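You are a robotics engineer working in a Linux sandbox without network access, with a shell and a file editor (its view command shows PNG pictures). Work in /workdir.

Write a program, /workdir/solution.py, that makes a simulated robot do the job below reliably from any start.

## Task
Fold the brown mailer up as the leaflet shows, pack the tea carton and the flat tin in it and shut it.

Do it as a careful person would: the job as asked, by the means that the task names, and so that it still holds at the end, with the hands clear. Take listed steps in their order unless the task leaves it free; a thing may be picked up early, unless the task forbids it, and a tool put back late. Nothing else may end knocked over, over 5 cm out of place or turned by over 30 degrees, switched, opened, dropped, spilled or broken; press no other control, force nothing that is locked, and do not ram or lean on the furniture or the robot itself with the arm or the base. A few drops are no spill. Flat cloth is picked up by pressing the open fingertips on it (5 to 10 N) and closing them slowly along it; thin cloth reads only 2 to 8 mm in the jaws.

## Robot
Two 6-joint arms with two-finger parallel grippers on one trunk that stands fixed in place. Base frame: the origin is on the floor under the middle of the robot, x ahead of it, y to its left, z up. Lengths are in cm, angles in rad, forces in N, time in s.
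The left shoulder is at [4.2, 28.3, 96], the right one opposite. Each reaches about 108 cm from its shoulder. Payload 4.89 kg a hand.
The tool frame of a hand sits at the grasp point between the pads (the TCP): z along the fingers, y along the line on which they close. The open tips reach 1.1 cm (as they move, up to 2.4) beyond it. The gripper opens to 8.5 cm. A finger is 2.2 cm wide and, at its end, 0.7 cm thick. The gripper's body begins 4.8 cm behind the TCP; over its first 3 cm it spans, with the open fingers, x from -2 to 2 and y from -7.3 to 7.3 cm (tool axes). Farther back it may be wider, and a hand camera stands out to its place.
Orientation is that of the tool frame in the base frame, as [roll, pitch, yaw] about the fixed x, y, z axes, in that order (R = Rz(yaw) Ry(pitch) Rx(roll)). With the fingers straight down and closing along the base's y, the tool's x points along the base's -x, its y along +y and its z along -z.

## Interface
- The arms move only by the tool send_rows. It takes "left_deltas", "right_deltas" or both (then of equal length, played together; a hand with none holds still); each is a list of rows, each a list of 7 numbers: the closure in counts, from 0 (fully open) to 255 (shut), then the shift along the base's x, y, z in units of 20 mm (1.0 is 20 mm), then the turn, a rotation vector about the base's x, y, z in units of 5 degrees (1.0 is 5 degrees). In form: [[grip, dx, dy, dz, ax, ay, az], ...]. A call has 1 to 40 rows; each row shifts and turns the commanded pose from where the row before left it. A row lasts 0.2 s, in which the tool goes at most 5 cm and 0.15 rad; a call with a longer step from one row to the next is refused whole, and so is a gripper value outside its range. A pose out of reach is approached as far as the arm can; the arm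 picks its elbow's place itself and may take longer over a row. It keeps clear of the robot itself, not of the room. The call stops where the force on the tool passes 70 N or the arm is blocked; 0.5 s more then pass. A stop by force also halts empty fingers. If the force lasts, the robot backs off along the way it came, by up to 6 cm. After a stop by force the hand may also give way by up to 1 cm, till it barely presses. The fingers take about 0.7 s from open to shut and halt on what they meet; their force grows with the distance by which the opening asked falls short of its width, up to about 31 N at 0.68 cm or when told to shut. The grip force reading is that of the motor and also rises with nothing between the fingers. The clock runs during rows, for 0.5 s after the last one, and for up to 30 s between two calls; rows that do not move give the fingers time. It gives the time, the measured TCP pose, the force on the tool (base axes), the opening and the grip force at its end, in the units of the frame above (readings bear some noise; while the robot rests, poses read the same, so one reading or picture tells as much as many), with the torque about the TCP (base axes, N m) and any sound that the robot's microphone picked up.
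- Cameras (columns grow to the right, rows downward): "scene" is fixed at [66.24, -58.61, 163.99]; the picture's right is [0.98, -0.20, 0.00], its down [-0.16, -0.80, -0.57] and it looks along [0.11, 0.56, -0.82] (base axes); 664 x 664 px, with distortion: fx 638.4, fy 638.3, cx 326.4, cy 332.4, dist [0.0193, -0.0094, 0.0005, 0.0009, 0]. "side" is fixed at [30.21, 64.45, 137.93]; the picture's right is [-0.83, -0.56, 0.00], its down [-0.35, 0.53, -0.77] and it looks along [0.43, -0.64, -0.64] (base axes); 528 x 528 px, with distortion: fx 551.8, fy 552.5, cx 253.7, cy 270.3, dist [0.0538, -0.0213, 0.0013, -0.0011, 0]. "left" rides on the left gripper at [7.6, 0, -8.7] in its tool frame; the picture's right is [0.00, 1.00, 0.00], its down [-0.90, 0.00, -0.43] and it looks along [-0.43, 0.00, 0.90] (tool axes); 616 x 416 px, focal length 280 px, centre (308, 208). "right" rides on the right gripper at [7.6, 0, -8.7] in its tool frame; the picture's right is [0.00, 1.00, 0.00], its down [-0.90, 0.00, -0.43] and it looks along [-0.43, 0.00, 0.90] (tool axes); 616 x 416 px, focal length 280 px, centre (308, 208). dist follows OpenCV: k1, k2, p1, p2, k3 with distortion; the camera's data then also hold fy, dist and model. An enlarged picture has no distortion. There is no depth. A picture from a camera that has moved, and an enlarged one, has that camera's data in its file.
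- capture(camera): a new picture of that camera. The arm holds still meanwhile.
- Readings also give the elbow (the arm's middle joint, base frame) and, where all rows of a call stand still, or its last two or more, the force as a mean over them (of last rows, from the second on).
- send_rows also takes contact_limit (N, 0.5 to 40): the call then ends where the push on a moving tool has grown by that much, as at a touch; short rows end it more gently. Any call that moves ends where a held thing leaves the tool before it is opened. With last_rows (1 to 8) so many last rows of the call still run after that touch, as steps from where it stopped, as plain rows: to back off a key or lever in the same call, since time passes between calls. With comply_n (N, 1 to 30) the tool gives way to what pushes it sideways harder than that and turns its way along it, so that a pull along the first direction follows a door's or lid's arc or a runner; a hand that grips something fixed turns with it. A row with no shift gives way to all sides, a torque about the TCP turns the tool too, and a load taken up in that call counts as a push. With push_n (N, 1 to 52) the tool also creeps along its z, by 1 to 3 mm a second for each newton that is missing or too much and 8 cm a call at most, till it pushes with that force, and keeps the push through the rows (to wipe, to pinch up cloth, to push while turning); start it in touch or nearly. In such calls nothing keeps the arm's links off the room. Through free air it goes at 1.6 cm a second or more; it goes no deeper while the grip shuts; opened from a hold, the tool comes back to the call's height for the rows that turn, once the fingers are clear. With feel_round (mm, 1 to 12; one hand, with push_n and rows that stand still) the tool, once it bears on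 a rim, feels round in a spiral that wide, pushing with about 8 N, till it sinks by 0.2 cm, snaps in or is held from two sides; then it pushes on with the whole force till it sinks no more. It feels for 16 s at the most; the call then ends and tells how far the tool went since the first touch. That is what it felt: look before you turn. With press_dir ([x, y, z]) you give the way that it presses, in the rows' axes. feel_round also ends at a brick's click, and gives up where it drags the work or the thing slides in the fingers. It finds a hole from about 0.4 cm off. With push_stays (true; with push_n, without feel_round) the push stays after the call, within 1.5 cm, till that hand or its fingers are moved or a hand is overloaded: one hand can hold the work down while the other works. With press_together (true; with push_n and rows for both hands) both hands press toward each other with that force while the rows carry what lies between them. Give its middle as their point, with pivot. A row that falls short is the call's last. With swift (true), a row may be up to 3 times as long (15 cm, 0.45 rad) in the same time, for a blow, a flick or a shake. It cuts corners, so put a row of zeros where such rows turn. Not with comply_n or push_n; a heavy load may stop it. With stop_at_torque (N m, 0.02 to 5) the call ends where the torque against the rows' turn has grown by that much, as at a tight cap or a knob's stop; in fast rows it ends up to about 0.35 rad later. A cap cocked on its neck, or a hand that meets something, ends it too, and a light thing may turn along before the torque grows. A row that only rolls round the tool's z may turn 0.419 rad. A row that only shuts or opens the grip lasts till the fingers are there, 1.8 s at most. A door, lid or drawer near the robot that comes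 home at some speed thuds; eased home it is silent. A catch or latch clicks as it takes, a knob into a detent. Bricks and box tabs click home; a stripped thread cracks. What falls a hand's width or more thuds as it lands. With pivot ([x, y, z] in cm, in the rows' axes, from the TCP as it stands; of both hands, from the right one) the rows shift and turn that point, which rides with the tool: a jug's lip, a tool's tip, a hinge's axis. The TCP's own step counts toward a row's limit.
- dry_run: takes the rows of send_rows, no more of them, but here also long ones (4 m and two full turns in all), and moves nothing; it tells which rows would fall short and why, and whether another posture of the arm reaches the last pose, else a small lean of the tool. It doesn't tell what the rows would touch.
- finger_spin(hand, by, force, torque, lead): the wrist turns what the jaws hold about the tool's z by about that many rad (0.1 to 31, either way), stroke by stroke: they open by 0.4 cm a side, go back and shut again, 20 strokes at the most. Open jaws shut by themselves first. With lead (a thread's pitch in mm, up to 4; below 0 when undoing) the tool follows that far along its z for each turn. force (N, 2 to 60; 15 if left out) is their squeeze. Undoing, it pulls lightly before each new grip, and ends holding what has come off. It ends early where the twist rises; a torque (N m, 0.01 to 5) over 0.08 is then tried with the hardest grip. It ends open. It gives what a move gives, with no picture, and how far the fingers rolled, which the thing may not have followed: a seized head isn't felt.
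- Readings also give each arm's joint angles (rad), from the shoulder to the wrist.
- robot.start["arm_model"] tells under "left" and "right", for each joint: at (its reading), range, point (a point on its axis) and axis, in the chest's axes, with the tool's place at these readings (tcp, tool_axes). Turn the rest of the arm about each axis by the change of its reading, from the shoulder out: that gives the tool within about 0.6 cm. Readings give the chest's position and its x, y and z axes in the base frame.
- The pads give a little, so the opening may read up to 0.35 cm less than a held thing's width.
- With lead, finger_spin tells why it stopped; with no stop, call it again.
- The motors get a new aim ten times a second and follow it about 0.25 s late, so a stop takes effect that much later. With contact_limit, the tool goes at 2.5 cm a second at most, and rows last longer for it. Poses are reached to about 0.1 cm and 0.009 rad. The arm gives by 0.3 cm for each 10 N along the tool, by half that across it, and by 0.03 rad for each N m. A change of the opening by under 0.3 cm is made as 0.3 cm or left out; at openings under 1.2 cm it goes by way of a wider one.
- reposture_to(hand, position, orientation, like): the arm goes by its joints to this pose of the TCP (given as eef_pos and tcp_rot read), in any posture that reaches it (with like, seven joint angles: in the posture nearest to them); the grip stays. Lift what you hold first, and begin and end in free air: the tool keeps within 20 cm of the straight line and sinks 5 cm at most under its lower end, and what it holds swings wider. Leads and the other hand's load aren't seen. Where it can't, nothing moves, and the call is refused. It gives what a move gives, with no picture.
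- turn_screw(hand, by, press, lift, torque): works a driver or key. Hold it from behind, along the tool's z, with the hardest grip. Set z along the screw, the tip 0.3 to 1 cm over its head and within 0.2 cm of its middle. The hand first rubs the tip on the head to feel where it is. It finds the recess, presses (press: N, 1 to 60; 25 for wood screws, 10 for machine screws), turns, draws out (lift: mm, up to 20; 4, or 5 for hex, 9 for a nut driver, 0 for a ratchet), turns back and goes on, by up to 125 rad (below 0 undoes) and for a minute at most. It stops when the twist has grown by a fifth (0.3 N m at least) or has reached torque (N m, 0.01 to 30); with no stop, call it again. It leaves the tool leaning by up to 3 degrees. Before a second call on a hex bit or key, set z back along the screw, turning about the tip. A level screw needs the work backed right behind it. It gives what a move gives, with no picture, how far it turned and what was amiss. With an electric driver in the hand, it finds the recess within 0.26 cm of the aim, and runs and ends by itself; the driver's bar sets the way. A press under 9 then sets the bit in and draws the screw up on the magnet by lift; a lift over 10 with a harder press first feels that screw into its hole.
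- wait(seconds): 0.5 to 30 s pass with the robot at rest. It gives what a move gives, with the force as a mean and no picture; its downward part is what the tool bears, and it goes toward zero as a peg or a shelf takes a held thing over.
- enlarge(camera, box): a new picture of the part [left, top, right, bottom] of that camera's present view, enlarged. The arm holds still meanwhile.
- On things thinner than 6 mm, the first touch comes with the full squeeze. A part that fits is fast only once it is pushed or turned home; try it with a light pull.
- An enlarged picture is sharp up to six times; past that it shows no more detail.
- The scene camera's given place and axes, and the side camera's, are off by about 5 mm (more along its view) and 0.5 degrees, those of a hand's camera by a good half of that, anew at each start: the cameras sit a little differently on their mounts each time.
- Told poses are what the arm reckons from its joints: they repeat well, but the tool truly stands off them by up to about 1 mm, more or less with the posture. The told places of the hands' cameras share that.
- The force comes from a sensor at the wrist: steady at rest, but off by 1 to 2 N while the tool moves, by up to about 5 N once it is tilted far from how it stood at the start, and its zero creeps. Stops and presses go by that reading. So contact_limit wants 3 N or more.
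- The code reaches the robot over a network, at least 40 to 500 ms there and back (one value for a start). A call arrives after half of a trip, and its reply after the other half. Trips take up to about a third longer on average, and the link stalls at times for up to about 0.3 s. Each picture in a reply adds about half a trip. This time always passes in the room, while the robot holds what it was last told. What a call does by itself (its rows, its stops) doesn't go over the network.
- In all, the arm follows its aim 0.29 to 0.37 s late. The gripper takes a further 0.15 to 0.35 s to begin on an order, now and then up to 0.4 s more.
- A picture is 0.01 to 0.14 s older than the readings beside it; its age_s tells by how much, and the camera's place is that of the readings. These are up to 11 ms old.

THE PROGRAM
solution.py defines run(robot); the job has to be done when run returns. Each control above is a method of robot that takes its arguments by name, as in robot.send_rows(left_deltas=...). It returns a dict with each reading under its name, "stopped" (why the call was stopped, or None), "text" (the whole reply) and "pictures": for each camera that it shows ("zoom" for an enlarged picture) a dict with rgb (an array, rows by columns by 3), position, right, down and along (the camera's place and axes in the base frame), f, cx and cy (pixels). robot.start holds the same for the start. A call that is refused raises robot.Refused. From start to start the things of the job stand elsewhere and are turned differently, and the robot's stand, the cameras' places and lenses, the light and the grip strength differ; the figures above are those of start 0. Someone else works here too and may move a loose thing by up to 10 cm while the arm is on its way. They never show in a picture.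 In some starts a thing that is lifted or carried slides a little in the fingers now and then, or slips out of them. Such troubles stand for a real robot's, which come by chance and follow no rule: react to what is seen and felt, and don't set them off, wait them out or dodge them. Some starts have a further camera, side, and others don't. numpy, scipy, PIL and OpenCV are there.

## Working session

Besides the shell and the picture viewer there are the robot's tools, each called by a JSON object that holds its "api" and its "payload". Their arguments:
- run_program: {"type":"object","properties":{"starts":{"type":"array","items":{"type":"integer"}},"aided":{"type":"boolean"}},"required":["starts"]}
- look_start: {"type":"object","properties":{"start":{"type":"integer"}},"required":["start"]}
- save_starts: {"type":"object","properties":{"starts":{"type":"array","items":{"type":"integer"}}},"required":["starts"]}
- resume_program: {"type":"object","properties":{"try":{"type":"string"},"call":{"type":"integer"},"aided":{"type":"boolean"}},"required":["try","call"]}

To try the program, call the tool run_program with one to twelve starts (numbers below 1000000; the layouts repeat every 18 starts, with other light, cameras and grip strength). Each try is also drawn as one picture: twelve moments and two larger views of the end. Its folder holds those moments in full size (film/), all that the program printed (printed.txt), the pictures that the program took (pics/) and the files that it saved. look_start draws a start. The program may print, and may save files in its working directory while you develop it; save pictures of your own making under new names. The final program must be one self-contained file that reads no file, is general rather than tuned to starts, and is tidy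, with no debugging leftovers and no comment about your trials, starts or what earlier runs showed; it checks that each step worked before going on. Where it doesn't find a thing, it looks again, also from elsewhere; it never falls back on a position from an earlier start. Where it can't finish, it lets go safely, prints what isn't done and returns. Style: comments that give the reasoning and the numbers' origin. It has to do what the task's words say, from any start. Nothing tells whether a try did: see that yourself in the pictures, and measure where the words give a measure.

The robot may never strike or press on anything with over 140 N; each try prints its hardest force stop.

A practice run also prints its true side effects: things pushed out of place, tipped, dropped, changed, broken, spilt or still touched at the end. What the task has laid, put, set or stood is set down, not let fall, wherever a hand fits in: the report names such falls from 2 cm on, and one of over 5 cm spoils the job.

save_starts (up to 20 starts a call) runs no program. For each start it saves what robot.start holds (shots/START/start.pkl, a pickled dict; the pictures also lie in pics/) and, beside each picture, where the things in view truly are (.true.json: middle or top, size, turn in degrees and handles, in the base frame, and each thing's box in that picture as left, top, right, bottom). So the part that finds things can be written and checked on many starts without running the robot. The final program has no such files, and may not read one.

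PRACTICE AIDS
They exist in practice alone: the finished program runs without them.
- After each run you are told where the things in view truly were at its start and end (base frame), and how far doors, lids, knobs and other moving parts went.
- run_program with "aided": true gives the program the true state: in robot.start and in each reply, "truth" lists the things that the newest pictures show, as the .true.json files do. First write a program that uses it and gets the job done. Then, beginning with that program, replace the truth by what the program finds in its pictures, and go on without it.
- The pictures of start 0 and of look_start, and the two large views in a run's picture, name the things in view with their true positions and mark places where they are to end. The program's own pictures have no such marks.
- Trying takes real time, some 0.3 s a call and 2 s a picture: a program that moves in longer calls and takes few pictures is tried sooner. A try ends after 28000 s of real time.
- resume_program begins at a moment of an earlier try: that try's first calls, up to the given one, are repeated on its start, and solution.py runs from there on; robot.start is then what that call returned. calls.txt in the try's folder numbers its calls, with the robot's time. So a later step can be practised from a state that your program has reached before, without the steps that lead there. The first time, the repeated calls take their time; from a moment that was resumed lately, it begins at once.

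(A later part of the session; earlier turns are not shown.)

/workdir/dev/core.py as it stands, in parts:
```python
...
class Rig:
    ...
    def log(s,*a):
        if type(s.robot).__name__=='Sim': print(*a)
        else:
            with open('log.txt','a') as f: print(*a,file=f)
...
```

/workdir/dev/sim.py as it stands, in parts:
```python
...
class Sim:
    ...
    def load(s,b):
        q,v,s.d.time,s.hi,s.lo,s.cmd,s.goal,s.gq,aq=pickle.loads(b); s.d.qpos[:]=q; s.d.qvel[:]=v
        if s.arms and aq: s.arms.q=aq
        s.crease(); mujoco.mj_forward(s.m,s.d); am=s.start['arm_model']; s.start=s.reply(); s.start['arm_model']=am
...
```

```bash
cd /workdir/runs/019_start12; cat log.txt | sed -E 's/ (R|L)(BE|FE)=(8[0-9]|90)//g'; ls pics film
```

```text
270 under: tip(-0.5 21.4 1.5) w0.0 F(-1.0 2.2 0.2) H(-5.1 -2.5 27.4) box(0.0 0.0 0.0 0.0) BW=90 FW=90 RIW=10 RWT=25
275 75: tip(-0.6 9.7 7.3) w5.6 F(-2.5 2.1 0.4) H(-4.5 -1.9 27.0) box(0.0 0.0 0.0 0.0) BW=90 FW=89 RIW=20 ROW=70 RWT=55
276 91: tip(-0.6 7.0 7.1) w5.6 F(-1.5 2.0 0.8) H(-5.2 -2.7 27.8) box(0.0 0.0 0.0 0.0) BW=90 FW=89 RIW=17 ROW=90 RWT=48
279 90: tip(-0.5 6.8 5.9) w5.0 F(0.1 1.4 1.5) H(-4.6 -2.0 26.9) box(0.0 0.0 0.0 0.0) BW=90 FW=89 RIW=21 ROW=90 RWT=68
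280 110: tip(-0.5 7.0 4.9) w4.5 F(0.1 2.3 3.5) H(-4.6 -2.3 26.7) box(0.0 0.0 0.0 0.0) BW=90 FW=89 RIW=20 ROW=90 RWT=88
282 135: tip(-0.6 7.3 3.6) w3.8 F(1.0 2.4 5.3) H(-4.2 -2.2 26.8) box(0.0 0.0 0.0 0.0) BW=90 FW=89 RIW=32 ROW=90 RWT=100
STOP stopped in row 5 (right hand): the held thing left the tool; the commanded pose is now the measured one
286 160: tip(-0.5 7.9 1.7) w2.7 F(-1.8 -0.7 2.1) H(0.4 0.4 3.2) box(0.0 -0.1 0.0 0.0) BW=90 FW=89 RIW=59 ROW=90 RWT=99
288 w 2.3: tip(-0.5 8.0 1.7) w2.6 F(-0.7 1.5 1.2) H(0.4 -0.1 2.9) box(0.0 -0.1 0.0 0.0) BW=90 FW=89 RIW=63 ROW=89 RWT=98
289 w 2.0: tip(-0.4 8.1 1.8) w2.4 F(-0.1 -1.7 0.5) H(0.0 1.0 3.8) box(0.0 -0.1 1.0 0.0) BW=90 FW=89 RIW=68 ROW=89 RWT=94
291 w 1.6: tip(-0.4 8.3 1.9) w2.1 F(-0.2 -0.6 0.3) H(-0.1 0.4 4.1) box(0.0 -0.2 0.0 0.0) BW=90 FW=89 RIW=80 ROW=89 RWT=86
292 w 1.3: tip(-0.4 8.5 1.9) w1.8 F(-0.7 -1.5 0.2) H(0.3 0.9 4.0) box(0.0 -0.2 0.0 0.0) BW=90 FW=89 RIW=92 ROW=89 RWT=78
294 shut: tip(-0.5 8.7 1.9) w0.9 F(0.6 0.4 0.2) H(0.1 -0.8 3.3) box(0.1 0.0 0.0 0.0) BW=89 FW=89 RIW=110 ROW=90 RWT=70
295 pushed: tip(-0.5 8.7 1.9) w0.9 F(-3.1 2.9 15.8) H(0.7 -1.2 2.6) box(0.1 0.0 0.0 0.0) BW=89 FW=89 RIW=108 ROW=90 RWT=72
299 opened: tip(-0.5 8.7 1.9) w3.0 F(0.4 0.5 1.1) H(-0.4 -0.7 3.0) box(0.1 0.0 0.0 0.0) BW=89 FW=89 RIW=101 ROW=90 RWT=78
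301 free: tip(-0.5 8.7 10.1) w3.0 F(-0.1 0.3 0.7) H(-0.2 -1.0 2.8) box(0.1 0.0 0.0 0.0) BW=89 FW=89 RIW=101 ROW=90 RWT=78
   HEARD click, click
TEXT ['heard: click, click']
305 seat 6.5: tip(0.0 8.7 6.6) w0.0 F(-0.1 0.3 3.8) H(-0.2 -0.7 3.2) box(0.1 0.0 0.0 0.0) BW=89 FW=89 RIW=99 ROW=90 RWT=80
307 seat 6.2: tip(0.0 8.6 6.6) w0.0 F(-2.0 0.6 11.2) H(0.3 -0.4 2.9) box(0.1 0.0 0.0 0.0) BW=89 FW=89 RIW=99 ROW=90 RWT=80
308 seat 5.9: tip(0.0 8.5 6.6) w0.0 F(-2.4 -0.0 18.1) H(0.7 -0.3 2.7) box(0.1 0.0 0.0 0.0) BW=89 FW=89 RIW=95 ROW=90 RWT=85
310 seat 5.6: tip(0.0 8.5 6.5) w0.0 F(-3.4 0.5 23.3) H(1.0 -0.4 2.6) box(0.1 0.0 0.0 0.0) BW=89 FW=89 RIW=90 ROW=90 RWT=90
311 off: tip(0.1 8.7 10.0) w0.0 F(-0.5 0.7 1.2) H(0.1 -0.5 2.8) box(0.1 0.0 0.0 0.0) BW=89 FW=89 RIW=90 ROW=90 RWT=89
328 pry fz=6.6 z=0.00 k=0.36: tip(0.0 23.3 -0.0) w0.0 F(0.3 15.5 3.4) H(-3.5 -5.4 23.5) box(0.0 0.0 -0.2 0.0) BW=89 FW=89 RIW=90 RWT=89
336    top: tip(-0.0 18.7 5.2) w0.0 F(-0.8 1.4 0.4) H(-3.5 -6.4 24.3) box(-0.0 -0.1 -0.2 0.0) BW=89 FW=89 LIW=22 LWT=49 RIW=90 RWT=89
338    set: tip(0.0 23.5 3.8) w0.0 F(0.0 0.0 0.6) H(-3.6 -6.3 24.7) box(-0.0 -0.1 -0.2 0.0) BW=89 FW=89 LIW=9 LWT=25 RIW=90 RWT=89
349 under: tip(-0.5 21.5 1.5) w0.0 F(-0.5 0.2 1.3) H(-5.6 -3.7 27.3) box(0.0 0.0 0.0 0.0) BW=89 FW=89 LIW=9 LWT=25 RIW=90 ROW=90 RWT=89
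353 75: tip(-0.5 9.6 7.3) w5.5 F(-0.4 1.2 2.7) H(-5.3 -3.2 27.0) box(0.0 0.0 0.0 0.0) BW=89 FW=89 LIW=20 LOW=70 LWT=55 RIW=90 ROW=90 RWT=89
355 91: tip(-0.4 7.0 7.0) w5.5 F(-1.0 1.3 2.3) H(-5.4 -3.1 27.1) box(0.0 0.0 0.0 0.0) BW=89 FW=89 LIW=17 LOW=90 LWT=48 RIW=90 ROW=90 RWT=89
358 90: tip(-0.4 6.9 5.9) w5.0 F(-0.6 2.1 3.5) H(-5.2 -3.4 26.7) box(0.0 0.0 0.0 0.0) BW=89 FW=89 LIW=20 LOW=90 LWT=69 RIW=90 ROW=90 RWT=89
STOP stopped in row 4 (left hand): the held thing left the tool; the commanded pose is now the measured one
361 110: tip(-0.5 7.0 4.9) w4.5 F(0.5 2.2 0.6) H(-1.4 -1.9 3.1) box(0.0 0.0 0.0 0.0) BW=89 FW=89 LIW=19 LOW=90 LWT=89 RIW=90 ROW=90 RWT=89
363 135: tip(-0.4 7.2 3.6) w3.8 F(0.6 1.3 4.6) H(-1.1 -2.0 3.2) box(0.0 -0.1 0.0 0.0) BW=89 FW=89 LIW=32 LOW=90 LWT=100 RIW=90 ROW=90 RWT=89
365 160: tip(-0.4 7.8 1.7) w2.6 F(0.2 -2.2 3.6) H(-0.6 -1.6 3.1) box(0.0 -0.1 0.0 0.0) BW=89 FW=89 LIW=60 LOW=90 LWT=99 RIW=90 ROW=90 RWT=89
366 w 2.3: tip(-0.5 8.0 1.7) w2.6 F(0.4 -3.1 1.5) H(-1.2 0.2 3.1) box(0.0 0.0 0.0 0.0) BW=89 FW=89 LIW=62 LOW=89 LWT=98 RIW=90 ROW=90 RWT=89
368 w 2.0: tip(-0.4 8.2 1.7) w2.4 F(0.7 -1.3 0.4) H(-0.3 -0.2 3.1) box(0.0 0.1 0.0 0.0) BW=89 FW=89 LIW=68 LOW=89 LWT=95 RIW=90 ROW=90 RWT=89
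370 w 1.6: tip(-0.5 8.3 1.9) w2.1 F(0.3 -3.0 0.2) H(-0.7 0.4 3.6) box(0.0 0.1 0.0 0.0) BW=89 FW=89 LIW=79 LOW=89 LWT=86 RIW=90 ROW=90 RWT=89
372 w 1.3: tip(-0.4 8.6 1.9) w1.6 F(1.4 1.7 0.1) H(-0.8 -1.8 3.3) box(0.0 0.1 0.0 0.0) BW=89 FW=89 LIW=99 LOW=89 LWT=74 RIW=90 ROW=90 RWT=89
374 shut: tip(-0.4 8.7 1.9) w0.9 F(1.4 0.5 0.1) H(-1.0 -1.4 3.0) box(-0.1 -0.1 0.0 0.0) BW=89 FW=89 LIW=109 LOW=90 LWT=71 RIW=90 ROW=90 RWT=89
375 pushed: tip(-0.4 8.7 1.9) w0.9 F(-2.4 1.8 14.4) H(-0.1 -2.1 2.5) box(-0.1 -0.1 0.0 0.0) BW=89 FW=89 LIW=105 LOW=90 LWT=75 RIW=90 ROW=90 RWT=89
379 opened: tip(-0.4 8.7 1.9) w2.9 F(0.6 -0.3 -0.1) H(-0.7 -1.9 2.7) box(-0.1 -0.1 0.0 0.0) BW=89 FW=89 LIW=101 LOW=90 LWT=78 RIW=90 ROW=90 RWT=89
380 free: tip(-0.5 8.7 10.0) w2.9 F(0.3 -0.2 0.0) H(-0.8 -1.7 2.6) box(-0.1 -0.1 0.0 0.0) BW=89 FW=89 LIW=100 LOW=90 LWT=79 RIW=90 ROW=90 RWT=89
   HEARD click, click
TEXT ['heard: click, click']
385 seat 6.5: tip(0.0 8.6 6.6) w0.0 F(0.0 -0.1 3.2) H(-0.9 -1.5 2.8) box(-0.1 -0.1 0.0 0.0) BW=89 FW=89 LIW=98 LOW=90 LWT=81 RIW=90 ROW=90 RWT=89
386 seat 6.2: tip(0.0 8.6 6.6) w0.0 F(-1.6 -0.2 9.8) H(-0.3 -1.4 2.5) box(-0.1 -0.1 0.0 0.0) BW=89 FW=89 LIW=98 LOW=90 LWT=81 RIW=90 ROW=90 RWT=89
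388 seat 5.9: tip(0.0 8.6 6.5) w0.0 F(-4.4 -0.9 17.5) H(-0.2 -1.3 2.5) box(-0.1 -0.1 0.0 0.0) BW=89 FW=89 LIW=93 LOW=90 LWT=86 RIW=90 ROW=90 RWT=89
390 seat 5.6: tip(0.0 8.5 6.5) w0.0 F(-5.7 -0.2 23.8) H(0.6 -1.2 2.3) box(-0.1 -0.1 0.0 0.0) BW=89 FW=89 LIW=90 LOW=90 LWT=91 RIW=90 ROW=90 RWT=89
391 off: tip(0.0 8.7 10.0) w0.0 F(0.4 -0.5 -0.4) H(-0.7 -1.6 2.9) box(-0.1 -0.1 0.0 0.0) BW=89 FW=89 LIW=90 LOW=90 LWT=90 RIW=90 ROW=90 RWT=89
399 tray: tip(4.3 29.0 21.9) w8.5 F(0.4 -0.7 -0.2) H(-0.5 -1.0 0.6) box(0.0 0.0 0.2 0.0)  tea(-4.6 32.7 1.0 23.0 0.0) fla(-7.2 -31.5 0.9 24.0 0.0)
414 grip 0.1: tip(-5.8 35.6 1.2) w5.4 F(0.7 0.0 0.8) H(-1.0 -1.7 0.3) box(0.0 0.0 0.2 0.0)  tea(-4.6 32.7 1.0 23.0 0.0) fla(-7.2 -31.5 0.9 24.0 0.0)
STOP stopped in row 1 (left hand): the held thing left the tool; the commanded pose is now the measured one
417 lifted: tip(-5.9 35.5 12.2) w5.4 F(0.3 -0.4 0.1) H(-0.7 -1.1 0.3) box(0.0 0.0 0.2 0.0)  tea(-4.6 32.6 11.9 23.0 1.0) fla(-7.2 -31.5 0.9 24.0 0.0)
420 over: tip(-1.5 4.2 12.0) w5.4 F(0.9 -0.4 -0.5) H(-0.8 -1.2 0.3) box(0.0 0.0 0.2 0.0)  tea(-1.5 1.1 11.0 1.0 14.0) fla(-7.2 -31.5 0.9 24.0 0.0)
423 in: tip(-0.0 4.2 5.0) w5.4 F(-0.1 -0.7 0.1) H(-0.3 -0.5 0.4) box(0.0 0.0 0.2 0.0) L=-4 tea(-0.0 1.1 4.1 1.0 14.0) fla(-7.2 -31.5 0.9 24.0 0.0)
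424 low: tip(0.2 4.2 3.5) w5.4 F(-0.2 -0.2 1.1) H(-0.5 -1.5 1.5) box(0.0 0.0 0.2 0.0)  tea(0.2 1.1 2.6 1.0 13.0) fla(-7.2 -31.5 0.9 24.0 0.0)
426 let go: tip(0.2 4.2 3.6) w5.7 F(-0.2 -0.2 0.5) H(-0.3 -1.3 1.1) box(0.1 0.0 0.2 0.0)  tea(0.2 1.4 1.3 1.0 0.0) fla(-7.2 -31.5 0.9 24.0 0.0)
428 out: tip(-1.9 4.2 11.0) w5.8 F(0.7 -0.6 -0.1) H(-1.2 -2.1 1.0) box(0.0 0.0 0.2 0.0)  tea(0.1 1.5 1.3 1.0 0.0) fla(-7.2 -31.5 0.9 24.0 0.0)
443 grip 17.0: tip(-7.3 31.4 0.7) w5.0 F(-0.6 1.3 0.9) H(0.6 0.4 -0.3) box(0.0 0.0 0.0 0.0)  tea(0.1 1.5 1.3 1.0 0.0) fla(-7.3 -31.5 0.9 24.0 0.0)
445 lifted: tip(-7.3 31.5 11.7) w5.0 F(-0.6 1.1 0.2) H(0.7 0.2 0.1) box(0.0 0.0 0.0 0.0)  tea(0.1 1.5 1.3 1.0 0.0) fla(-7.3 -31.6 12.0 24.0 0.0)
450 over: tip(0.2 -0.8 3.6) w5.0 F(0.4 0.8 0.8) H(0.4 0.4 0.0) box(0.0 0.0 0.0 0.0)  tea(0.1 1.5 1.3 1.0 0.0) fla(0.2 0.8 3.9 0.0 0.0)
452 low: tip(0.2 -0.9 2.9) w5.0 F(-0.7 1.2 2.7) H(0.6 0.4 0.0) box(0.0 0.0 0.0 0.0)  tea(0.1 1.5 1.3 1.0 0.0) fla(0.2 0.8 3.2 0.0 0.0)
456 out: tip(-1.7 -0.9 13.3) w6.2 F(-0.1 0.5 0.7) H(0.5 0.4 0.0) box(0.0 0.0 0.0 0.0)  tea(0.1 1.5 1.3 1.0 0.0) fla(0.2 0.9 3.2 0.0 0.0)
459 packed: tip(4.3 32.7 21.9) w8.5 F(-0.4 0.6 0.4) H(0.5 0.1 0.0) box(0.0 0.0 0.0 0.0)  tea(0.1 1.5 1.3 1.0 0.0) fla(0.2 0.9 3.2 0.0 0.0)
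468 wing: tip(9.3 13.0 11.3) w0.0 F(-2.0 1.7 -0.1) H(0.1 0.4 1.1) box(-0.1 0.0 0.0 0.0) 
471 88: tip(4.4 9.0 11.3) w4.9 F(-1.8 3.7 -0.1) H(0.3 -1.8 0.8) box(0.0 0.1 0.0 0.0) RWG=86
473 130: tip(4.1 6.4 11.3) w3.0 F(-2.0 3.8 -0.7) H(-0.4 -2.5 1.0) box(0.0 0.1 1.0 0.0) RWG=128
475 top: tip(4.9 5.3 11.3) w1.5 F(-2.6 4.2 0.3) H(0.0 -2.8 1.0) box(0.0 0.1 1.0 0.0) RWG=159
482 set: tip(4.7 17.7 16.3) w5.6 F(-2.0 1.6 -0.7) H(-0.5 -0.1 0.9) box(0.0 0.0 0.0 0.0) RWG=92
493 wing: tip(9.5 13.1 11.2) w0.0 F(-1.1 0.2 1.4) H(-0.9 -0.9 0.3) box(0.0 0.0 0.0 0.0) RWG=100
496 88: tip(4.4 9.0 11.2) w4.9 F(-1.1 2.3 1.9) H(-0.3 -3.6 0.9) box(0.0 -0.1 0.0 0.0) LWG=86 RWG=102
498 130: tip(4.2 6.5 11.2) w2.9 F(-1.3 2.4 0.9) H(-0.6 -3.7 0.4) box(0.0 -0.1 -1.0 0.0) LWG=127 RWG=102
501 top: tip(5.0 5.4 11.2) w1.3 F(-0.2 1.4 1.9) H(-2.5 -3.0 0.6) box(0.0 0.0 0.0 0.0) LWG=163 RWG=101
508 set: tip(4.7 17.8 16.1) w5.6 F(-0.9 -0.2 1.6) H(-1.5 -1.2 0.6) box(0.0 0.0 0.0 0.0) LWG=95 RWG=100
513 pinch: tip(5.6 3.0 20.1) w0.3 F(0.0 -0.2 1.4) H(-1.2 -1.0 0.8) box(0.0 0.0 0.0 0.0) LWG=95 RWG=100
516 top: tip(3.3 3.1 18.3) w0.3 F(-0.6 -2.6 4.0) H(0.8 -0.9 0.6) box(0.0 0.0 0.0 0.0) LWG=95 RWG=98 TF=70
524 set: tip(0.4 6.1 23.6) w3.0 F(0.5 -2.0 1.3) H(-1.0 -1.7 0.8) box(0.0 0.0 0.0 0.0) LWG=95 RWG=100 TF=38
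536 over: tip(6.9 0.0 21.6) w5.8 F(0.3 -0.1 0.5) H(-2.3 -2.3 -0.9) box(0.1 0.0 1.0 0.0) LWG=95 RWG=92 TF=38
539 65: tip(4.2 0.0 19.1) w5.8 F(0.8 -0.7 2.1) H(-2.5 -2.2 -0.9) box(0.1 0.0 1.0 0.0) LWG=95 L=9 RWG=92 TF=49
541 89: tip(2.5 0.0 17.2) w5.8 F(-0.5 0.2 5.2) H(-2.5 -2.0 -0.9) box(0.1 0.0 1.0 0.0) LWG=95 L=15 RWG=92 TF=71
543 120: tip(0.2 0.0 14.3) w5.3 F(-1.7 -1.3 4.9) H(-2.2 -2.1 -0.9) box(0.1 0.0 1.0 0.0) LWG=95 L=29 RWG=92 TF=90
545 145: tip(-1.3 0.0 12.4) w4.0 F(-0.9 -1.2 4.2) H(-1.7 -1.9 -1.2) box(0.3 0.0 0.0 0.0) LWG=95 L=41 RWG=92 TF=102
547 162: tip(-1.8 0.0 11.1) w3.8 F(-1.4 -0.7 4.2) H(-1.1 -3.0 -1.0) box(0.3 0.0 0.0 0.0) LWG=95 L=49 RWG=92 TF=111
549 172: tip(-2.3 0.1 9.7) w3.8 F(-1.4 -1.1 3.5) H(-0.8 -2.0 -0.7) box(0.4 0.0 0.0 0.0) LWG=95 L=58 RWG=92 TF=112
550 181: tip(-2.6 0.0 8.4) w3.9 F(-2.9 -1.6 4.4) H(-0.2 -2.5 -0.8) box(0.4 0.0 0.0 0.0) LWG=94 L=66 RWG=92 TF=113
552 off: tip(-3.7 0.1 9.1) w5.8 F(0.4 -1.6 2.3) H(-2.2 -2.4 -0.9) box(-0.1 0.0 0.0 0.0) LWG=94 L=67 RWG=92 TF=104
554 88: tip(-4.2 0.0 7.0) w5.8 F(-0.5 -0.9 3.0) H(-2.3 -2.6 -0.9) box(-0.1 0.0 0.0 0.0) LWG=94 L=86 RWG=92 TF=93
555 90: tip(-4.3 0.0 6.8) w5.8 F(-0.1 -0.7 3.2) H(-2.3 -2.6 -0.9) box(-0.1 0.0 0.0 0.0) LWG=94 L=88 RWG=92 TF=92
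556 92: tip(-4.2 0.1 6.6) w5.8 F(0.2 -1.1 2.8) H(-2.3 -2.4 -1.0) box(-0.1 0.0 0.0 0.0) LWG=94 L=90 RWG=92 TF=89
558 94: tip(-4.2 0.0 6.4) w5.8 F(0.3 -0.9 5.5) H(-2.2 -2.6 -0.7) box(-0.1 0.0 0.0 0.0) LWG=94 L=91 RWG=92 TF=88
559 96: tip(-4.1 0.0 6.4) w5.9 F(1.4 -0.1 8.6) H(-2.2 -2.5 -0.8) box(-0.1 0.0 0.0 0.0) LWG=94 L=91 RWG=92 TF=88
561 end: tip(-4.2 0.1 14.7) w5.8 F(0.4 -0.7 0.1) H(-2.1 -2.5 -0.7) box(-0.1 0.0 0.0 0.0) LWG=94 L=91 RWG=92
568 final: tip(4.4 29.1 21.9) w8.5 F(0.4 -0.6 0.5) H(-0.5 -0.7 1.4) box(-0.1 0.0 0.0 0.0) LWG=94 RWG=92
film:
00_260s.png
01_275s.png
02_305s.png
03_322s.png
04_340s.png
05_380s.png
06_399s.png
07_450s.png
08_475s.png
09_501s.png
10_556s.png
11_569s.png

pics:
199_scene.json
199_scene.png
200_zoom.json
200_zoom.png
218_zoom.json
218_zoom.png
230_zoom.json
230_zoom.png
258_zoom.json
258_zoom.png
283_zoom.json
283_zoom.png
```

View /workdir/runs/019_start12/film.png

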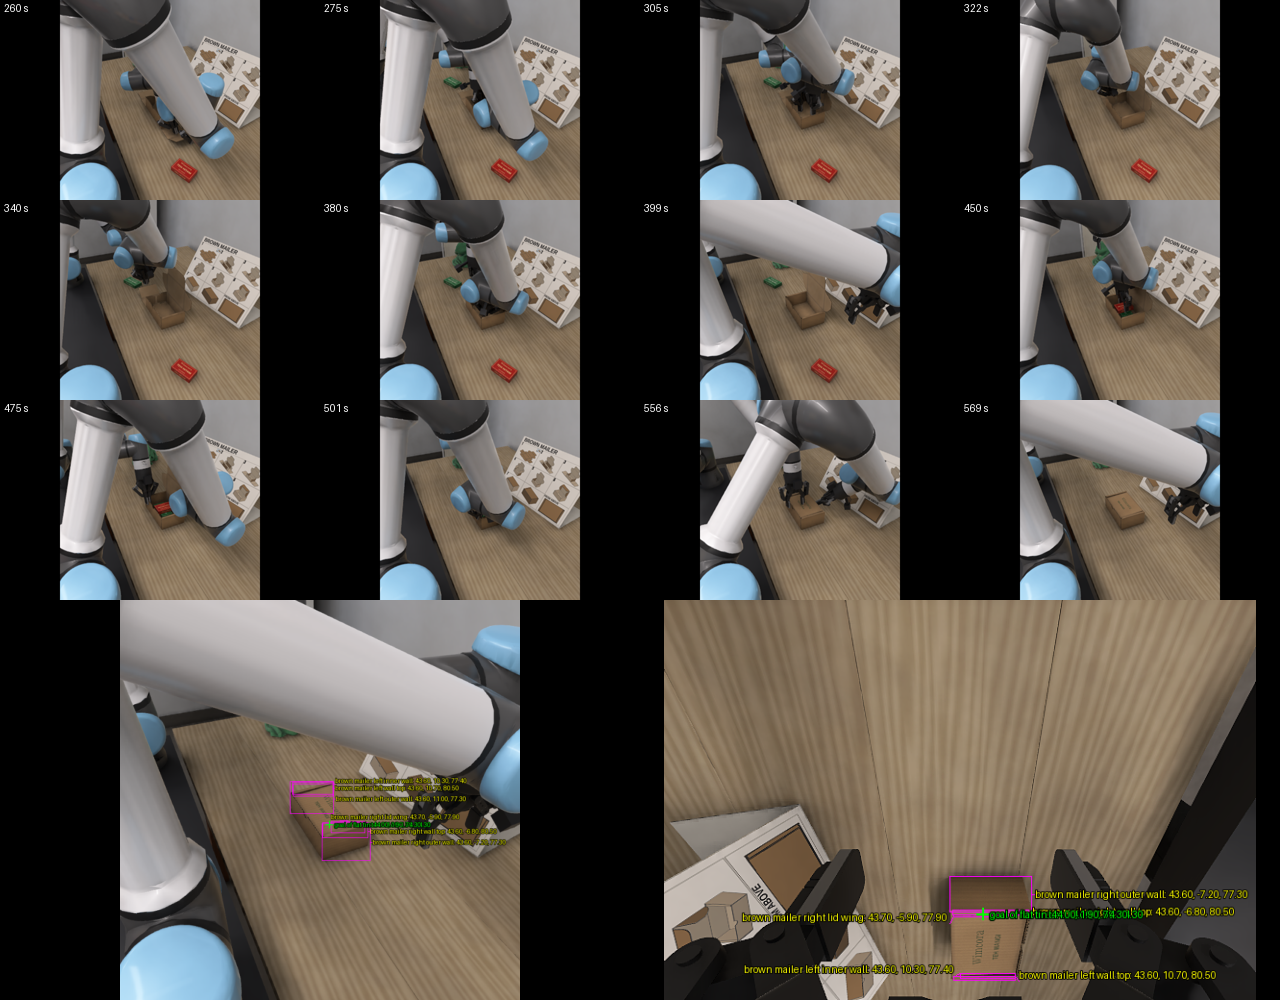

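```bash
cd /workdir/runs/019_start12/pics; python -c "
import cv2,numpy as np
ims=[cv2.resize(cv2.imread(f'{n}_zoom.png'),(420,420),interpolation=cv2.INTER_AREA) for n in (200,230,258,283)]
cv2.imwrite('/workdir/dev/out/z.png',np.hstack(ims))"
```

```text
(no output)
```

View /workdir/dev/out/z.png

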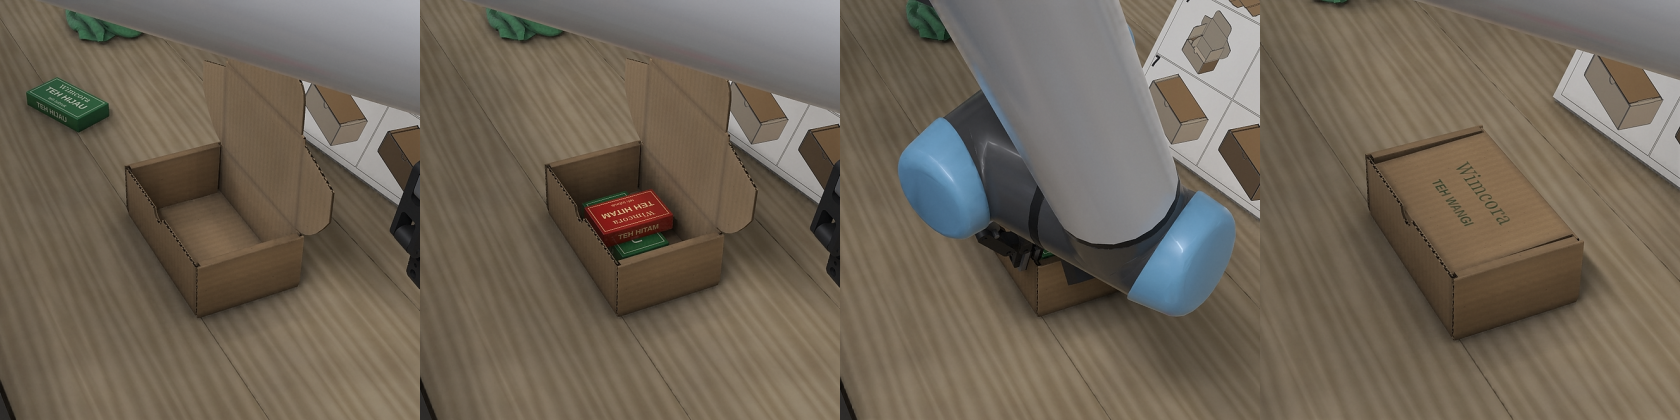

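```bash
cd /workdir; cat dev/util.py; ls shots/0 shots/0/pics; cat shots/0/pics/*left.json; python - <<'E'
import cv2,numpy as np,glob
rows=[]
for s in (0,3,7,11):
    ims=[cv2.imread(glob.glob(f'shots/{s}/pics/*_{c}.png')[0]) for c in('left','right')]
    sc=cv2.resize(cv2.imread(glob.glob(f'shots/{s}/pics/*_scene.png')[0]),(416,416))
    rows.append(np.hstack(ims+[sc]))
cv2.imwrite('dev/out/z.png',np.vstack(rows))
E
```

```text
import json,glob,numpy as np,cv2
from PIL import Image
def load(png):
    c=json.load(open(png[:-4]+'.json')); c['rgb']=np.array(Image.open(png).convert('RGB'))
    for k in('position','right','down','along'): c[k]=np.array(c[k],float)
    return c
def proj(c,P):
    d=np.asarray(P,float)-c['position']
    z=d@c['along']; x=d@c['right']/z; y=d@c['down']/z
    if 'dist' in c:
        k1,k2,p1,p2,k3=c['dist']; r=x*x+y*y; g=1+k1*r+k2*r*r+k3*r**3
        x,y=x*g+2*p1*x*y+p2*(r+2*x*x), y*g+p1*(r+2*y*y)+2*p2*x*y
    return np.stack([c['f']*x+c['cx'],c.get('fy',c['f'])*y+c['cy']],-1)
def rect(cs,O,U,V,w,h,res):
    u,v=np.meshgrid(np.arange(w)*res,np.arange(h)*res)
    P=np.asarray(O)+u[...,None]*np.asarray(U)+v[...,None]*np.asarray(V)
    out=np.zeros((h,w,3),np.uint8); best=np.zeros((h,w))
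    for c in cs:
        q=proj(c,P).astype(np.float32); H,W=c['rgb'].shape[:2]
        m=np.minimum(np.minimum(q[...,0],W-1-q[...,0]),np.minimum(q[...,1],H-1-q[...,1]))
        im=cv2.remap(c['rgb'],q[...,0]-.5,q[...,1]-.5,cv2.INTER_LINEAR)
        s=m>best; out[s]=im[s]; best[s]=m[s]
    return out
shots/0:
pics
start.pkl

shots/0/pics:
000_left.json
000_left.png
000_left.true.json
000_right.json
000_right.png
000_right.true.json
000_scene.json
000_scene.png
000_scene.true.json
000_side.json
000_side.png
000_side.true.json
{"position": [52.85, 21.15, 110.98], "right": [-0.001, 1.0, -0.0004], "down": [0.9025, 0.0011, 0.4308], "along": [0.4308, 0.0001, -0.9025], "f": 279.9, "cx": 308.0, "cy": 208.0, "age_s": 0.03}
```

View /workdir/dev/out/z.png

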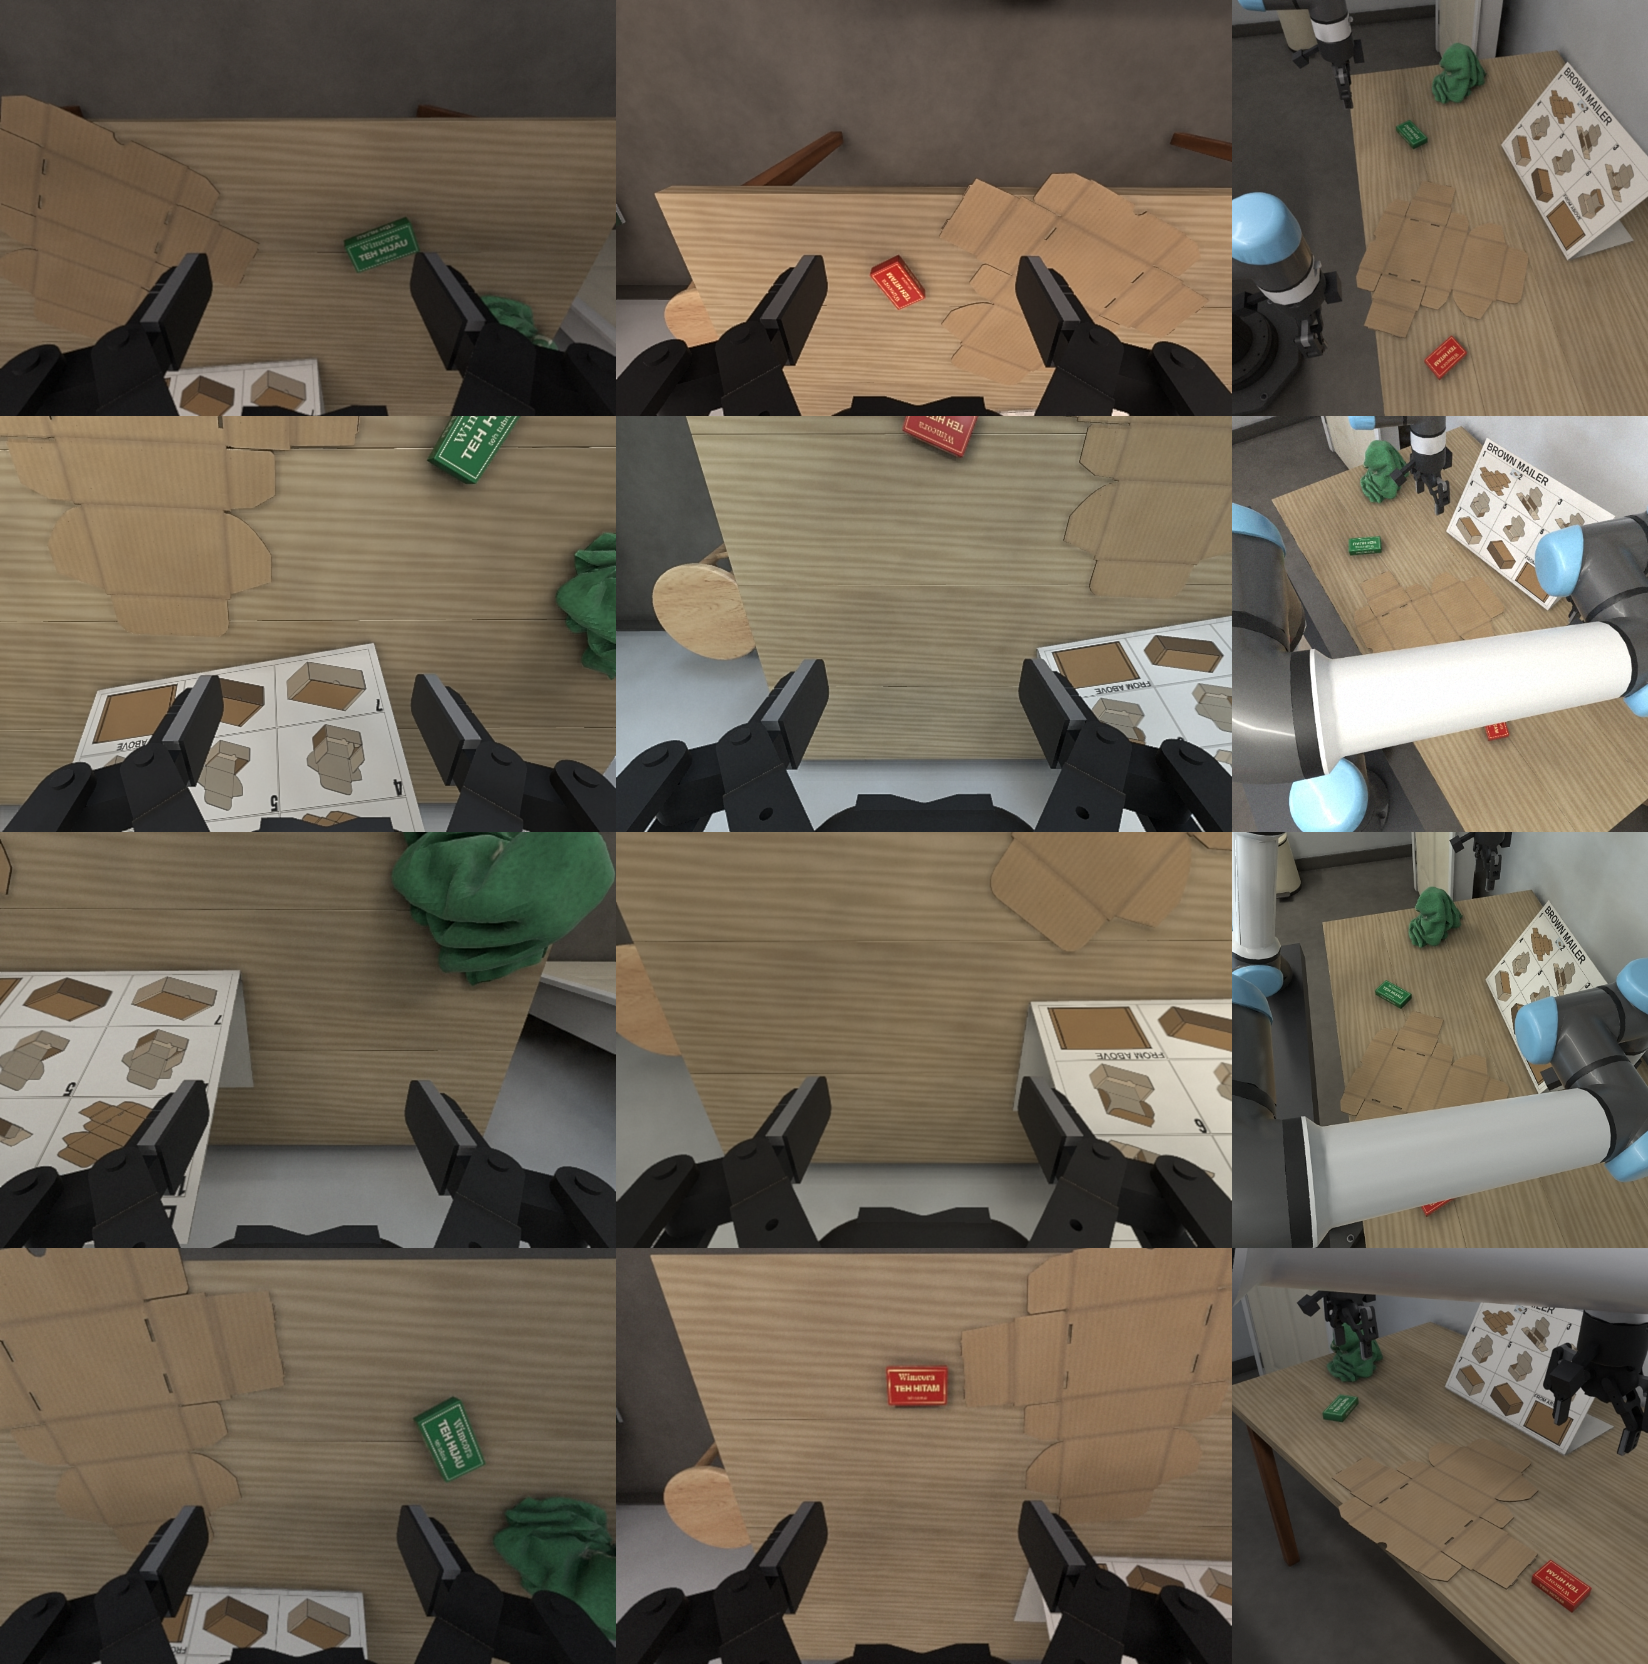

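```bash
cd /workdir; python - <<'E'
import cv2,numpy as np,glob
rows=[]
for s in (0,3,11):
    row=[]
    for c in ('left','right'):
        im=cv2.imread(glob.glob(f'shots/{s}/pics/*_{c}.png')[0])[...,::-1].astype(np.float32)
        im=cv2.GaussianBlur(im,(0,0),.8); L=np.log(im+8)
        a=L[...,0]-L[...,1]; b=L[...,1]-L[...,2]
        m=(im.mean(2)>70)&(a>.05)&(a<.4)&(b>.1)
        for ch in (a,):
            med=np.median(ch[m]); row.append(np.clip((ch-med)*1400+128,0,255).astype(np.uint8))
        if c=='right':
            med=np.median(b[m]); row.append(np.clip((b-med)*1400+128,0,255).astype(np.uint8))
    rows.append(np.hstack(row))
cv2.imwrite('dev/out/z.png',np.vstack(rows))
E
```

```text
(no output)
```

View /workdir/dev/out/z.png

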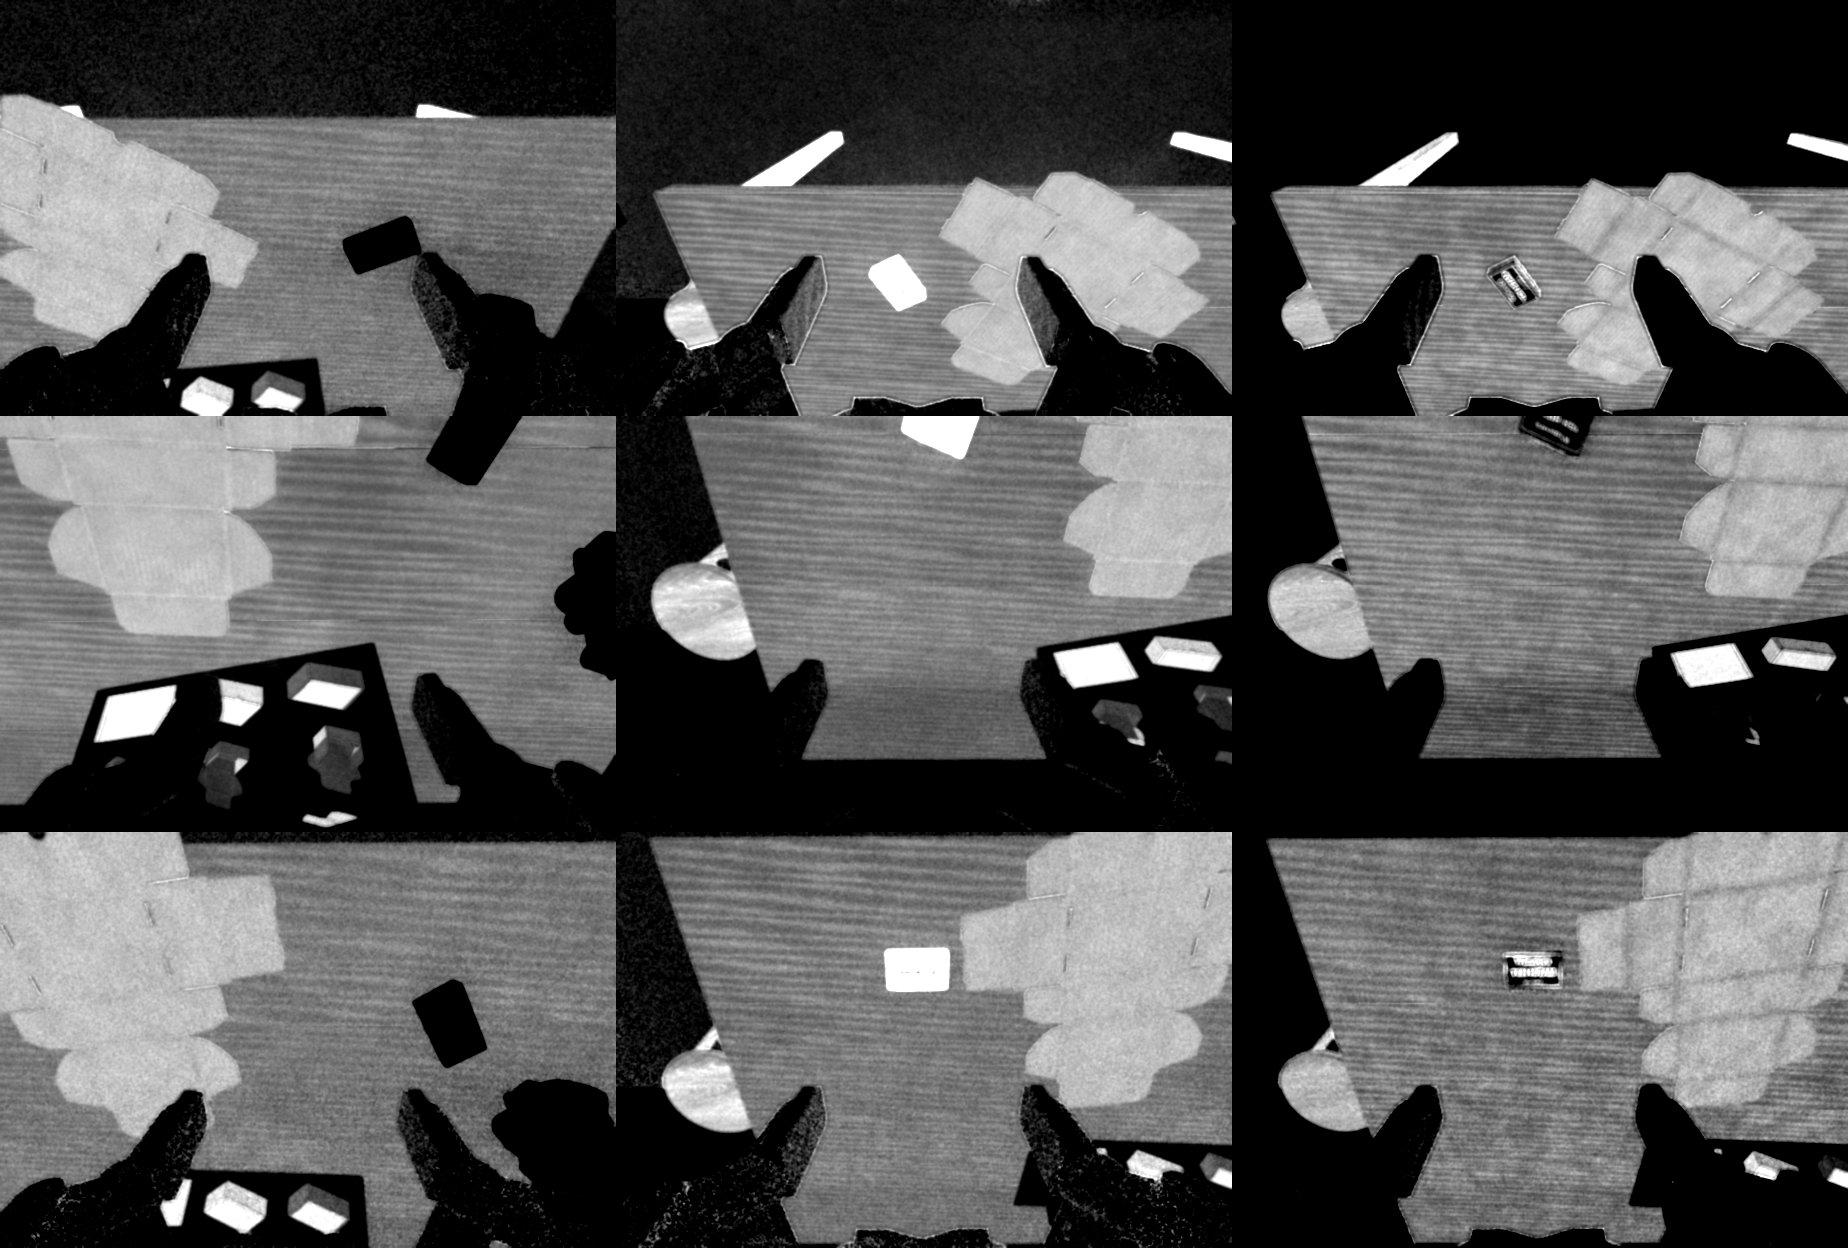

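```bash
cd /workdir; ls runs/018_start12/pics runs/015_start0/pics runs/014_start1/pics; python - <<'E'
import cv2,numpy as np,glob
fs=sorted(glob.glob('runs/018_start12/pics/*_left.png'))[-1:]+['runs/019_start12/pics/200_zoom.png','runs/019_start12/pics/283_zoom.png']+sorted(glob.glob('runs/015_start0/pics/*zoom.png'))[-1:]
cols=[]
for f in fs:
    im=cv2.imread(f); print(f,im.shape); im=cv2.resize(im,(int(im.shape[1]*400/im.shape[0]),400),interpolation=cv2.INTER_AREA); x=cv2.GaussianBlur(im[...,::-1].astype(np.float32),(0,0),.7); col=[im]
    for off in(0.5,):
        L=np.log(x+off); a=L[...,0]-L[...,1]; b=L[...,1]-L[...,2]; m=(x.mean(2)>60)&(a>.05)&(a<.4)&(b>.1)
        for ch in(a,b):
            med=np.median(ch[m]); print(med); col.append(cv2.cvtColor(np.clip((ch-med)*900+100,0,255).astype(np.uint8),cv2.COLOR_GRAY2BGR))
    cols.append(np.vstack(col))
cv2.imwrite('dev/out/z.png',np.hstack(cols))
E
python - <<'E'
import json,glob
print([[t['centre'][2] for f in glob.glob(f'/workdir/shots/{s}/pics/*scene.true.json') for t in (lambda j: j if isinstance(j,list) else j.get('things',j))(json.load(open(f))) if t['name']=='brown mailer'] for s in range(18)])
E
```

```text
runs/014_start1/pics:
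000_left.json
000_left.png
000_right.json
000_right.png
000_scene.json
000_scene.png
000_side.json
000_side.png

runs/015_start0/pics:
000_left.json
000_left.png
000_right.json
000_right.png
000_scene.json
000_scene.png
000_side.json
000_side.png
096_zoom.json
096_zoom.png
127_zoom.json
127_zoom.png

runs/018_start12/pics:
150_left.json
150_left.png
151_zoom.json
151_zoom.png
159_left.json
159_left.png
160_zoom.json
160_zoom.png
runs/018_start12/pics/159_left.png (416, 616, 3)
0.21094275
0.26610184
runs/019_start12/pics/200_zoom.png (664, 664, 3)
0.1221962
0.20290232
runs/019_start12/pics/283_zoom.png (664, 664, 3)
0.12059307
0.200315
runs/015_start0/pics/127_zoom.png (664, 664, 3)
0.15077996
0.24769092
[[74.1], [74.1], [74.1], [74.1], [74.1], [74.1], [74.1], [74.1], [74.1], [74.1], [74.1], [74.1], [74.1], [74.1], [74.1], [74.1], [74.1], [74.1]]
```

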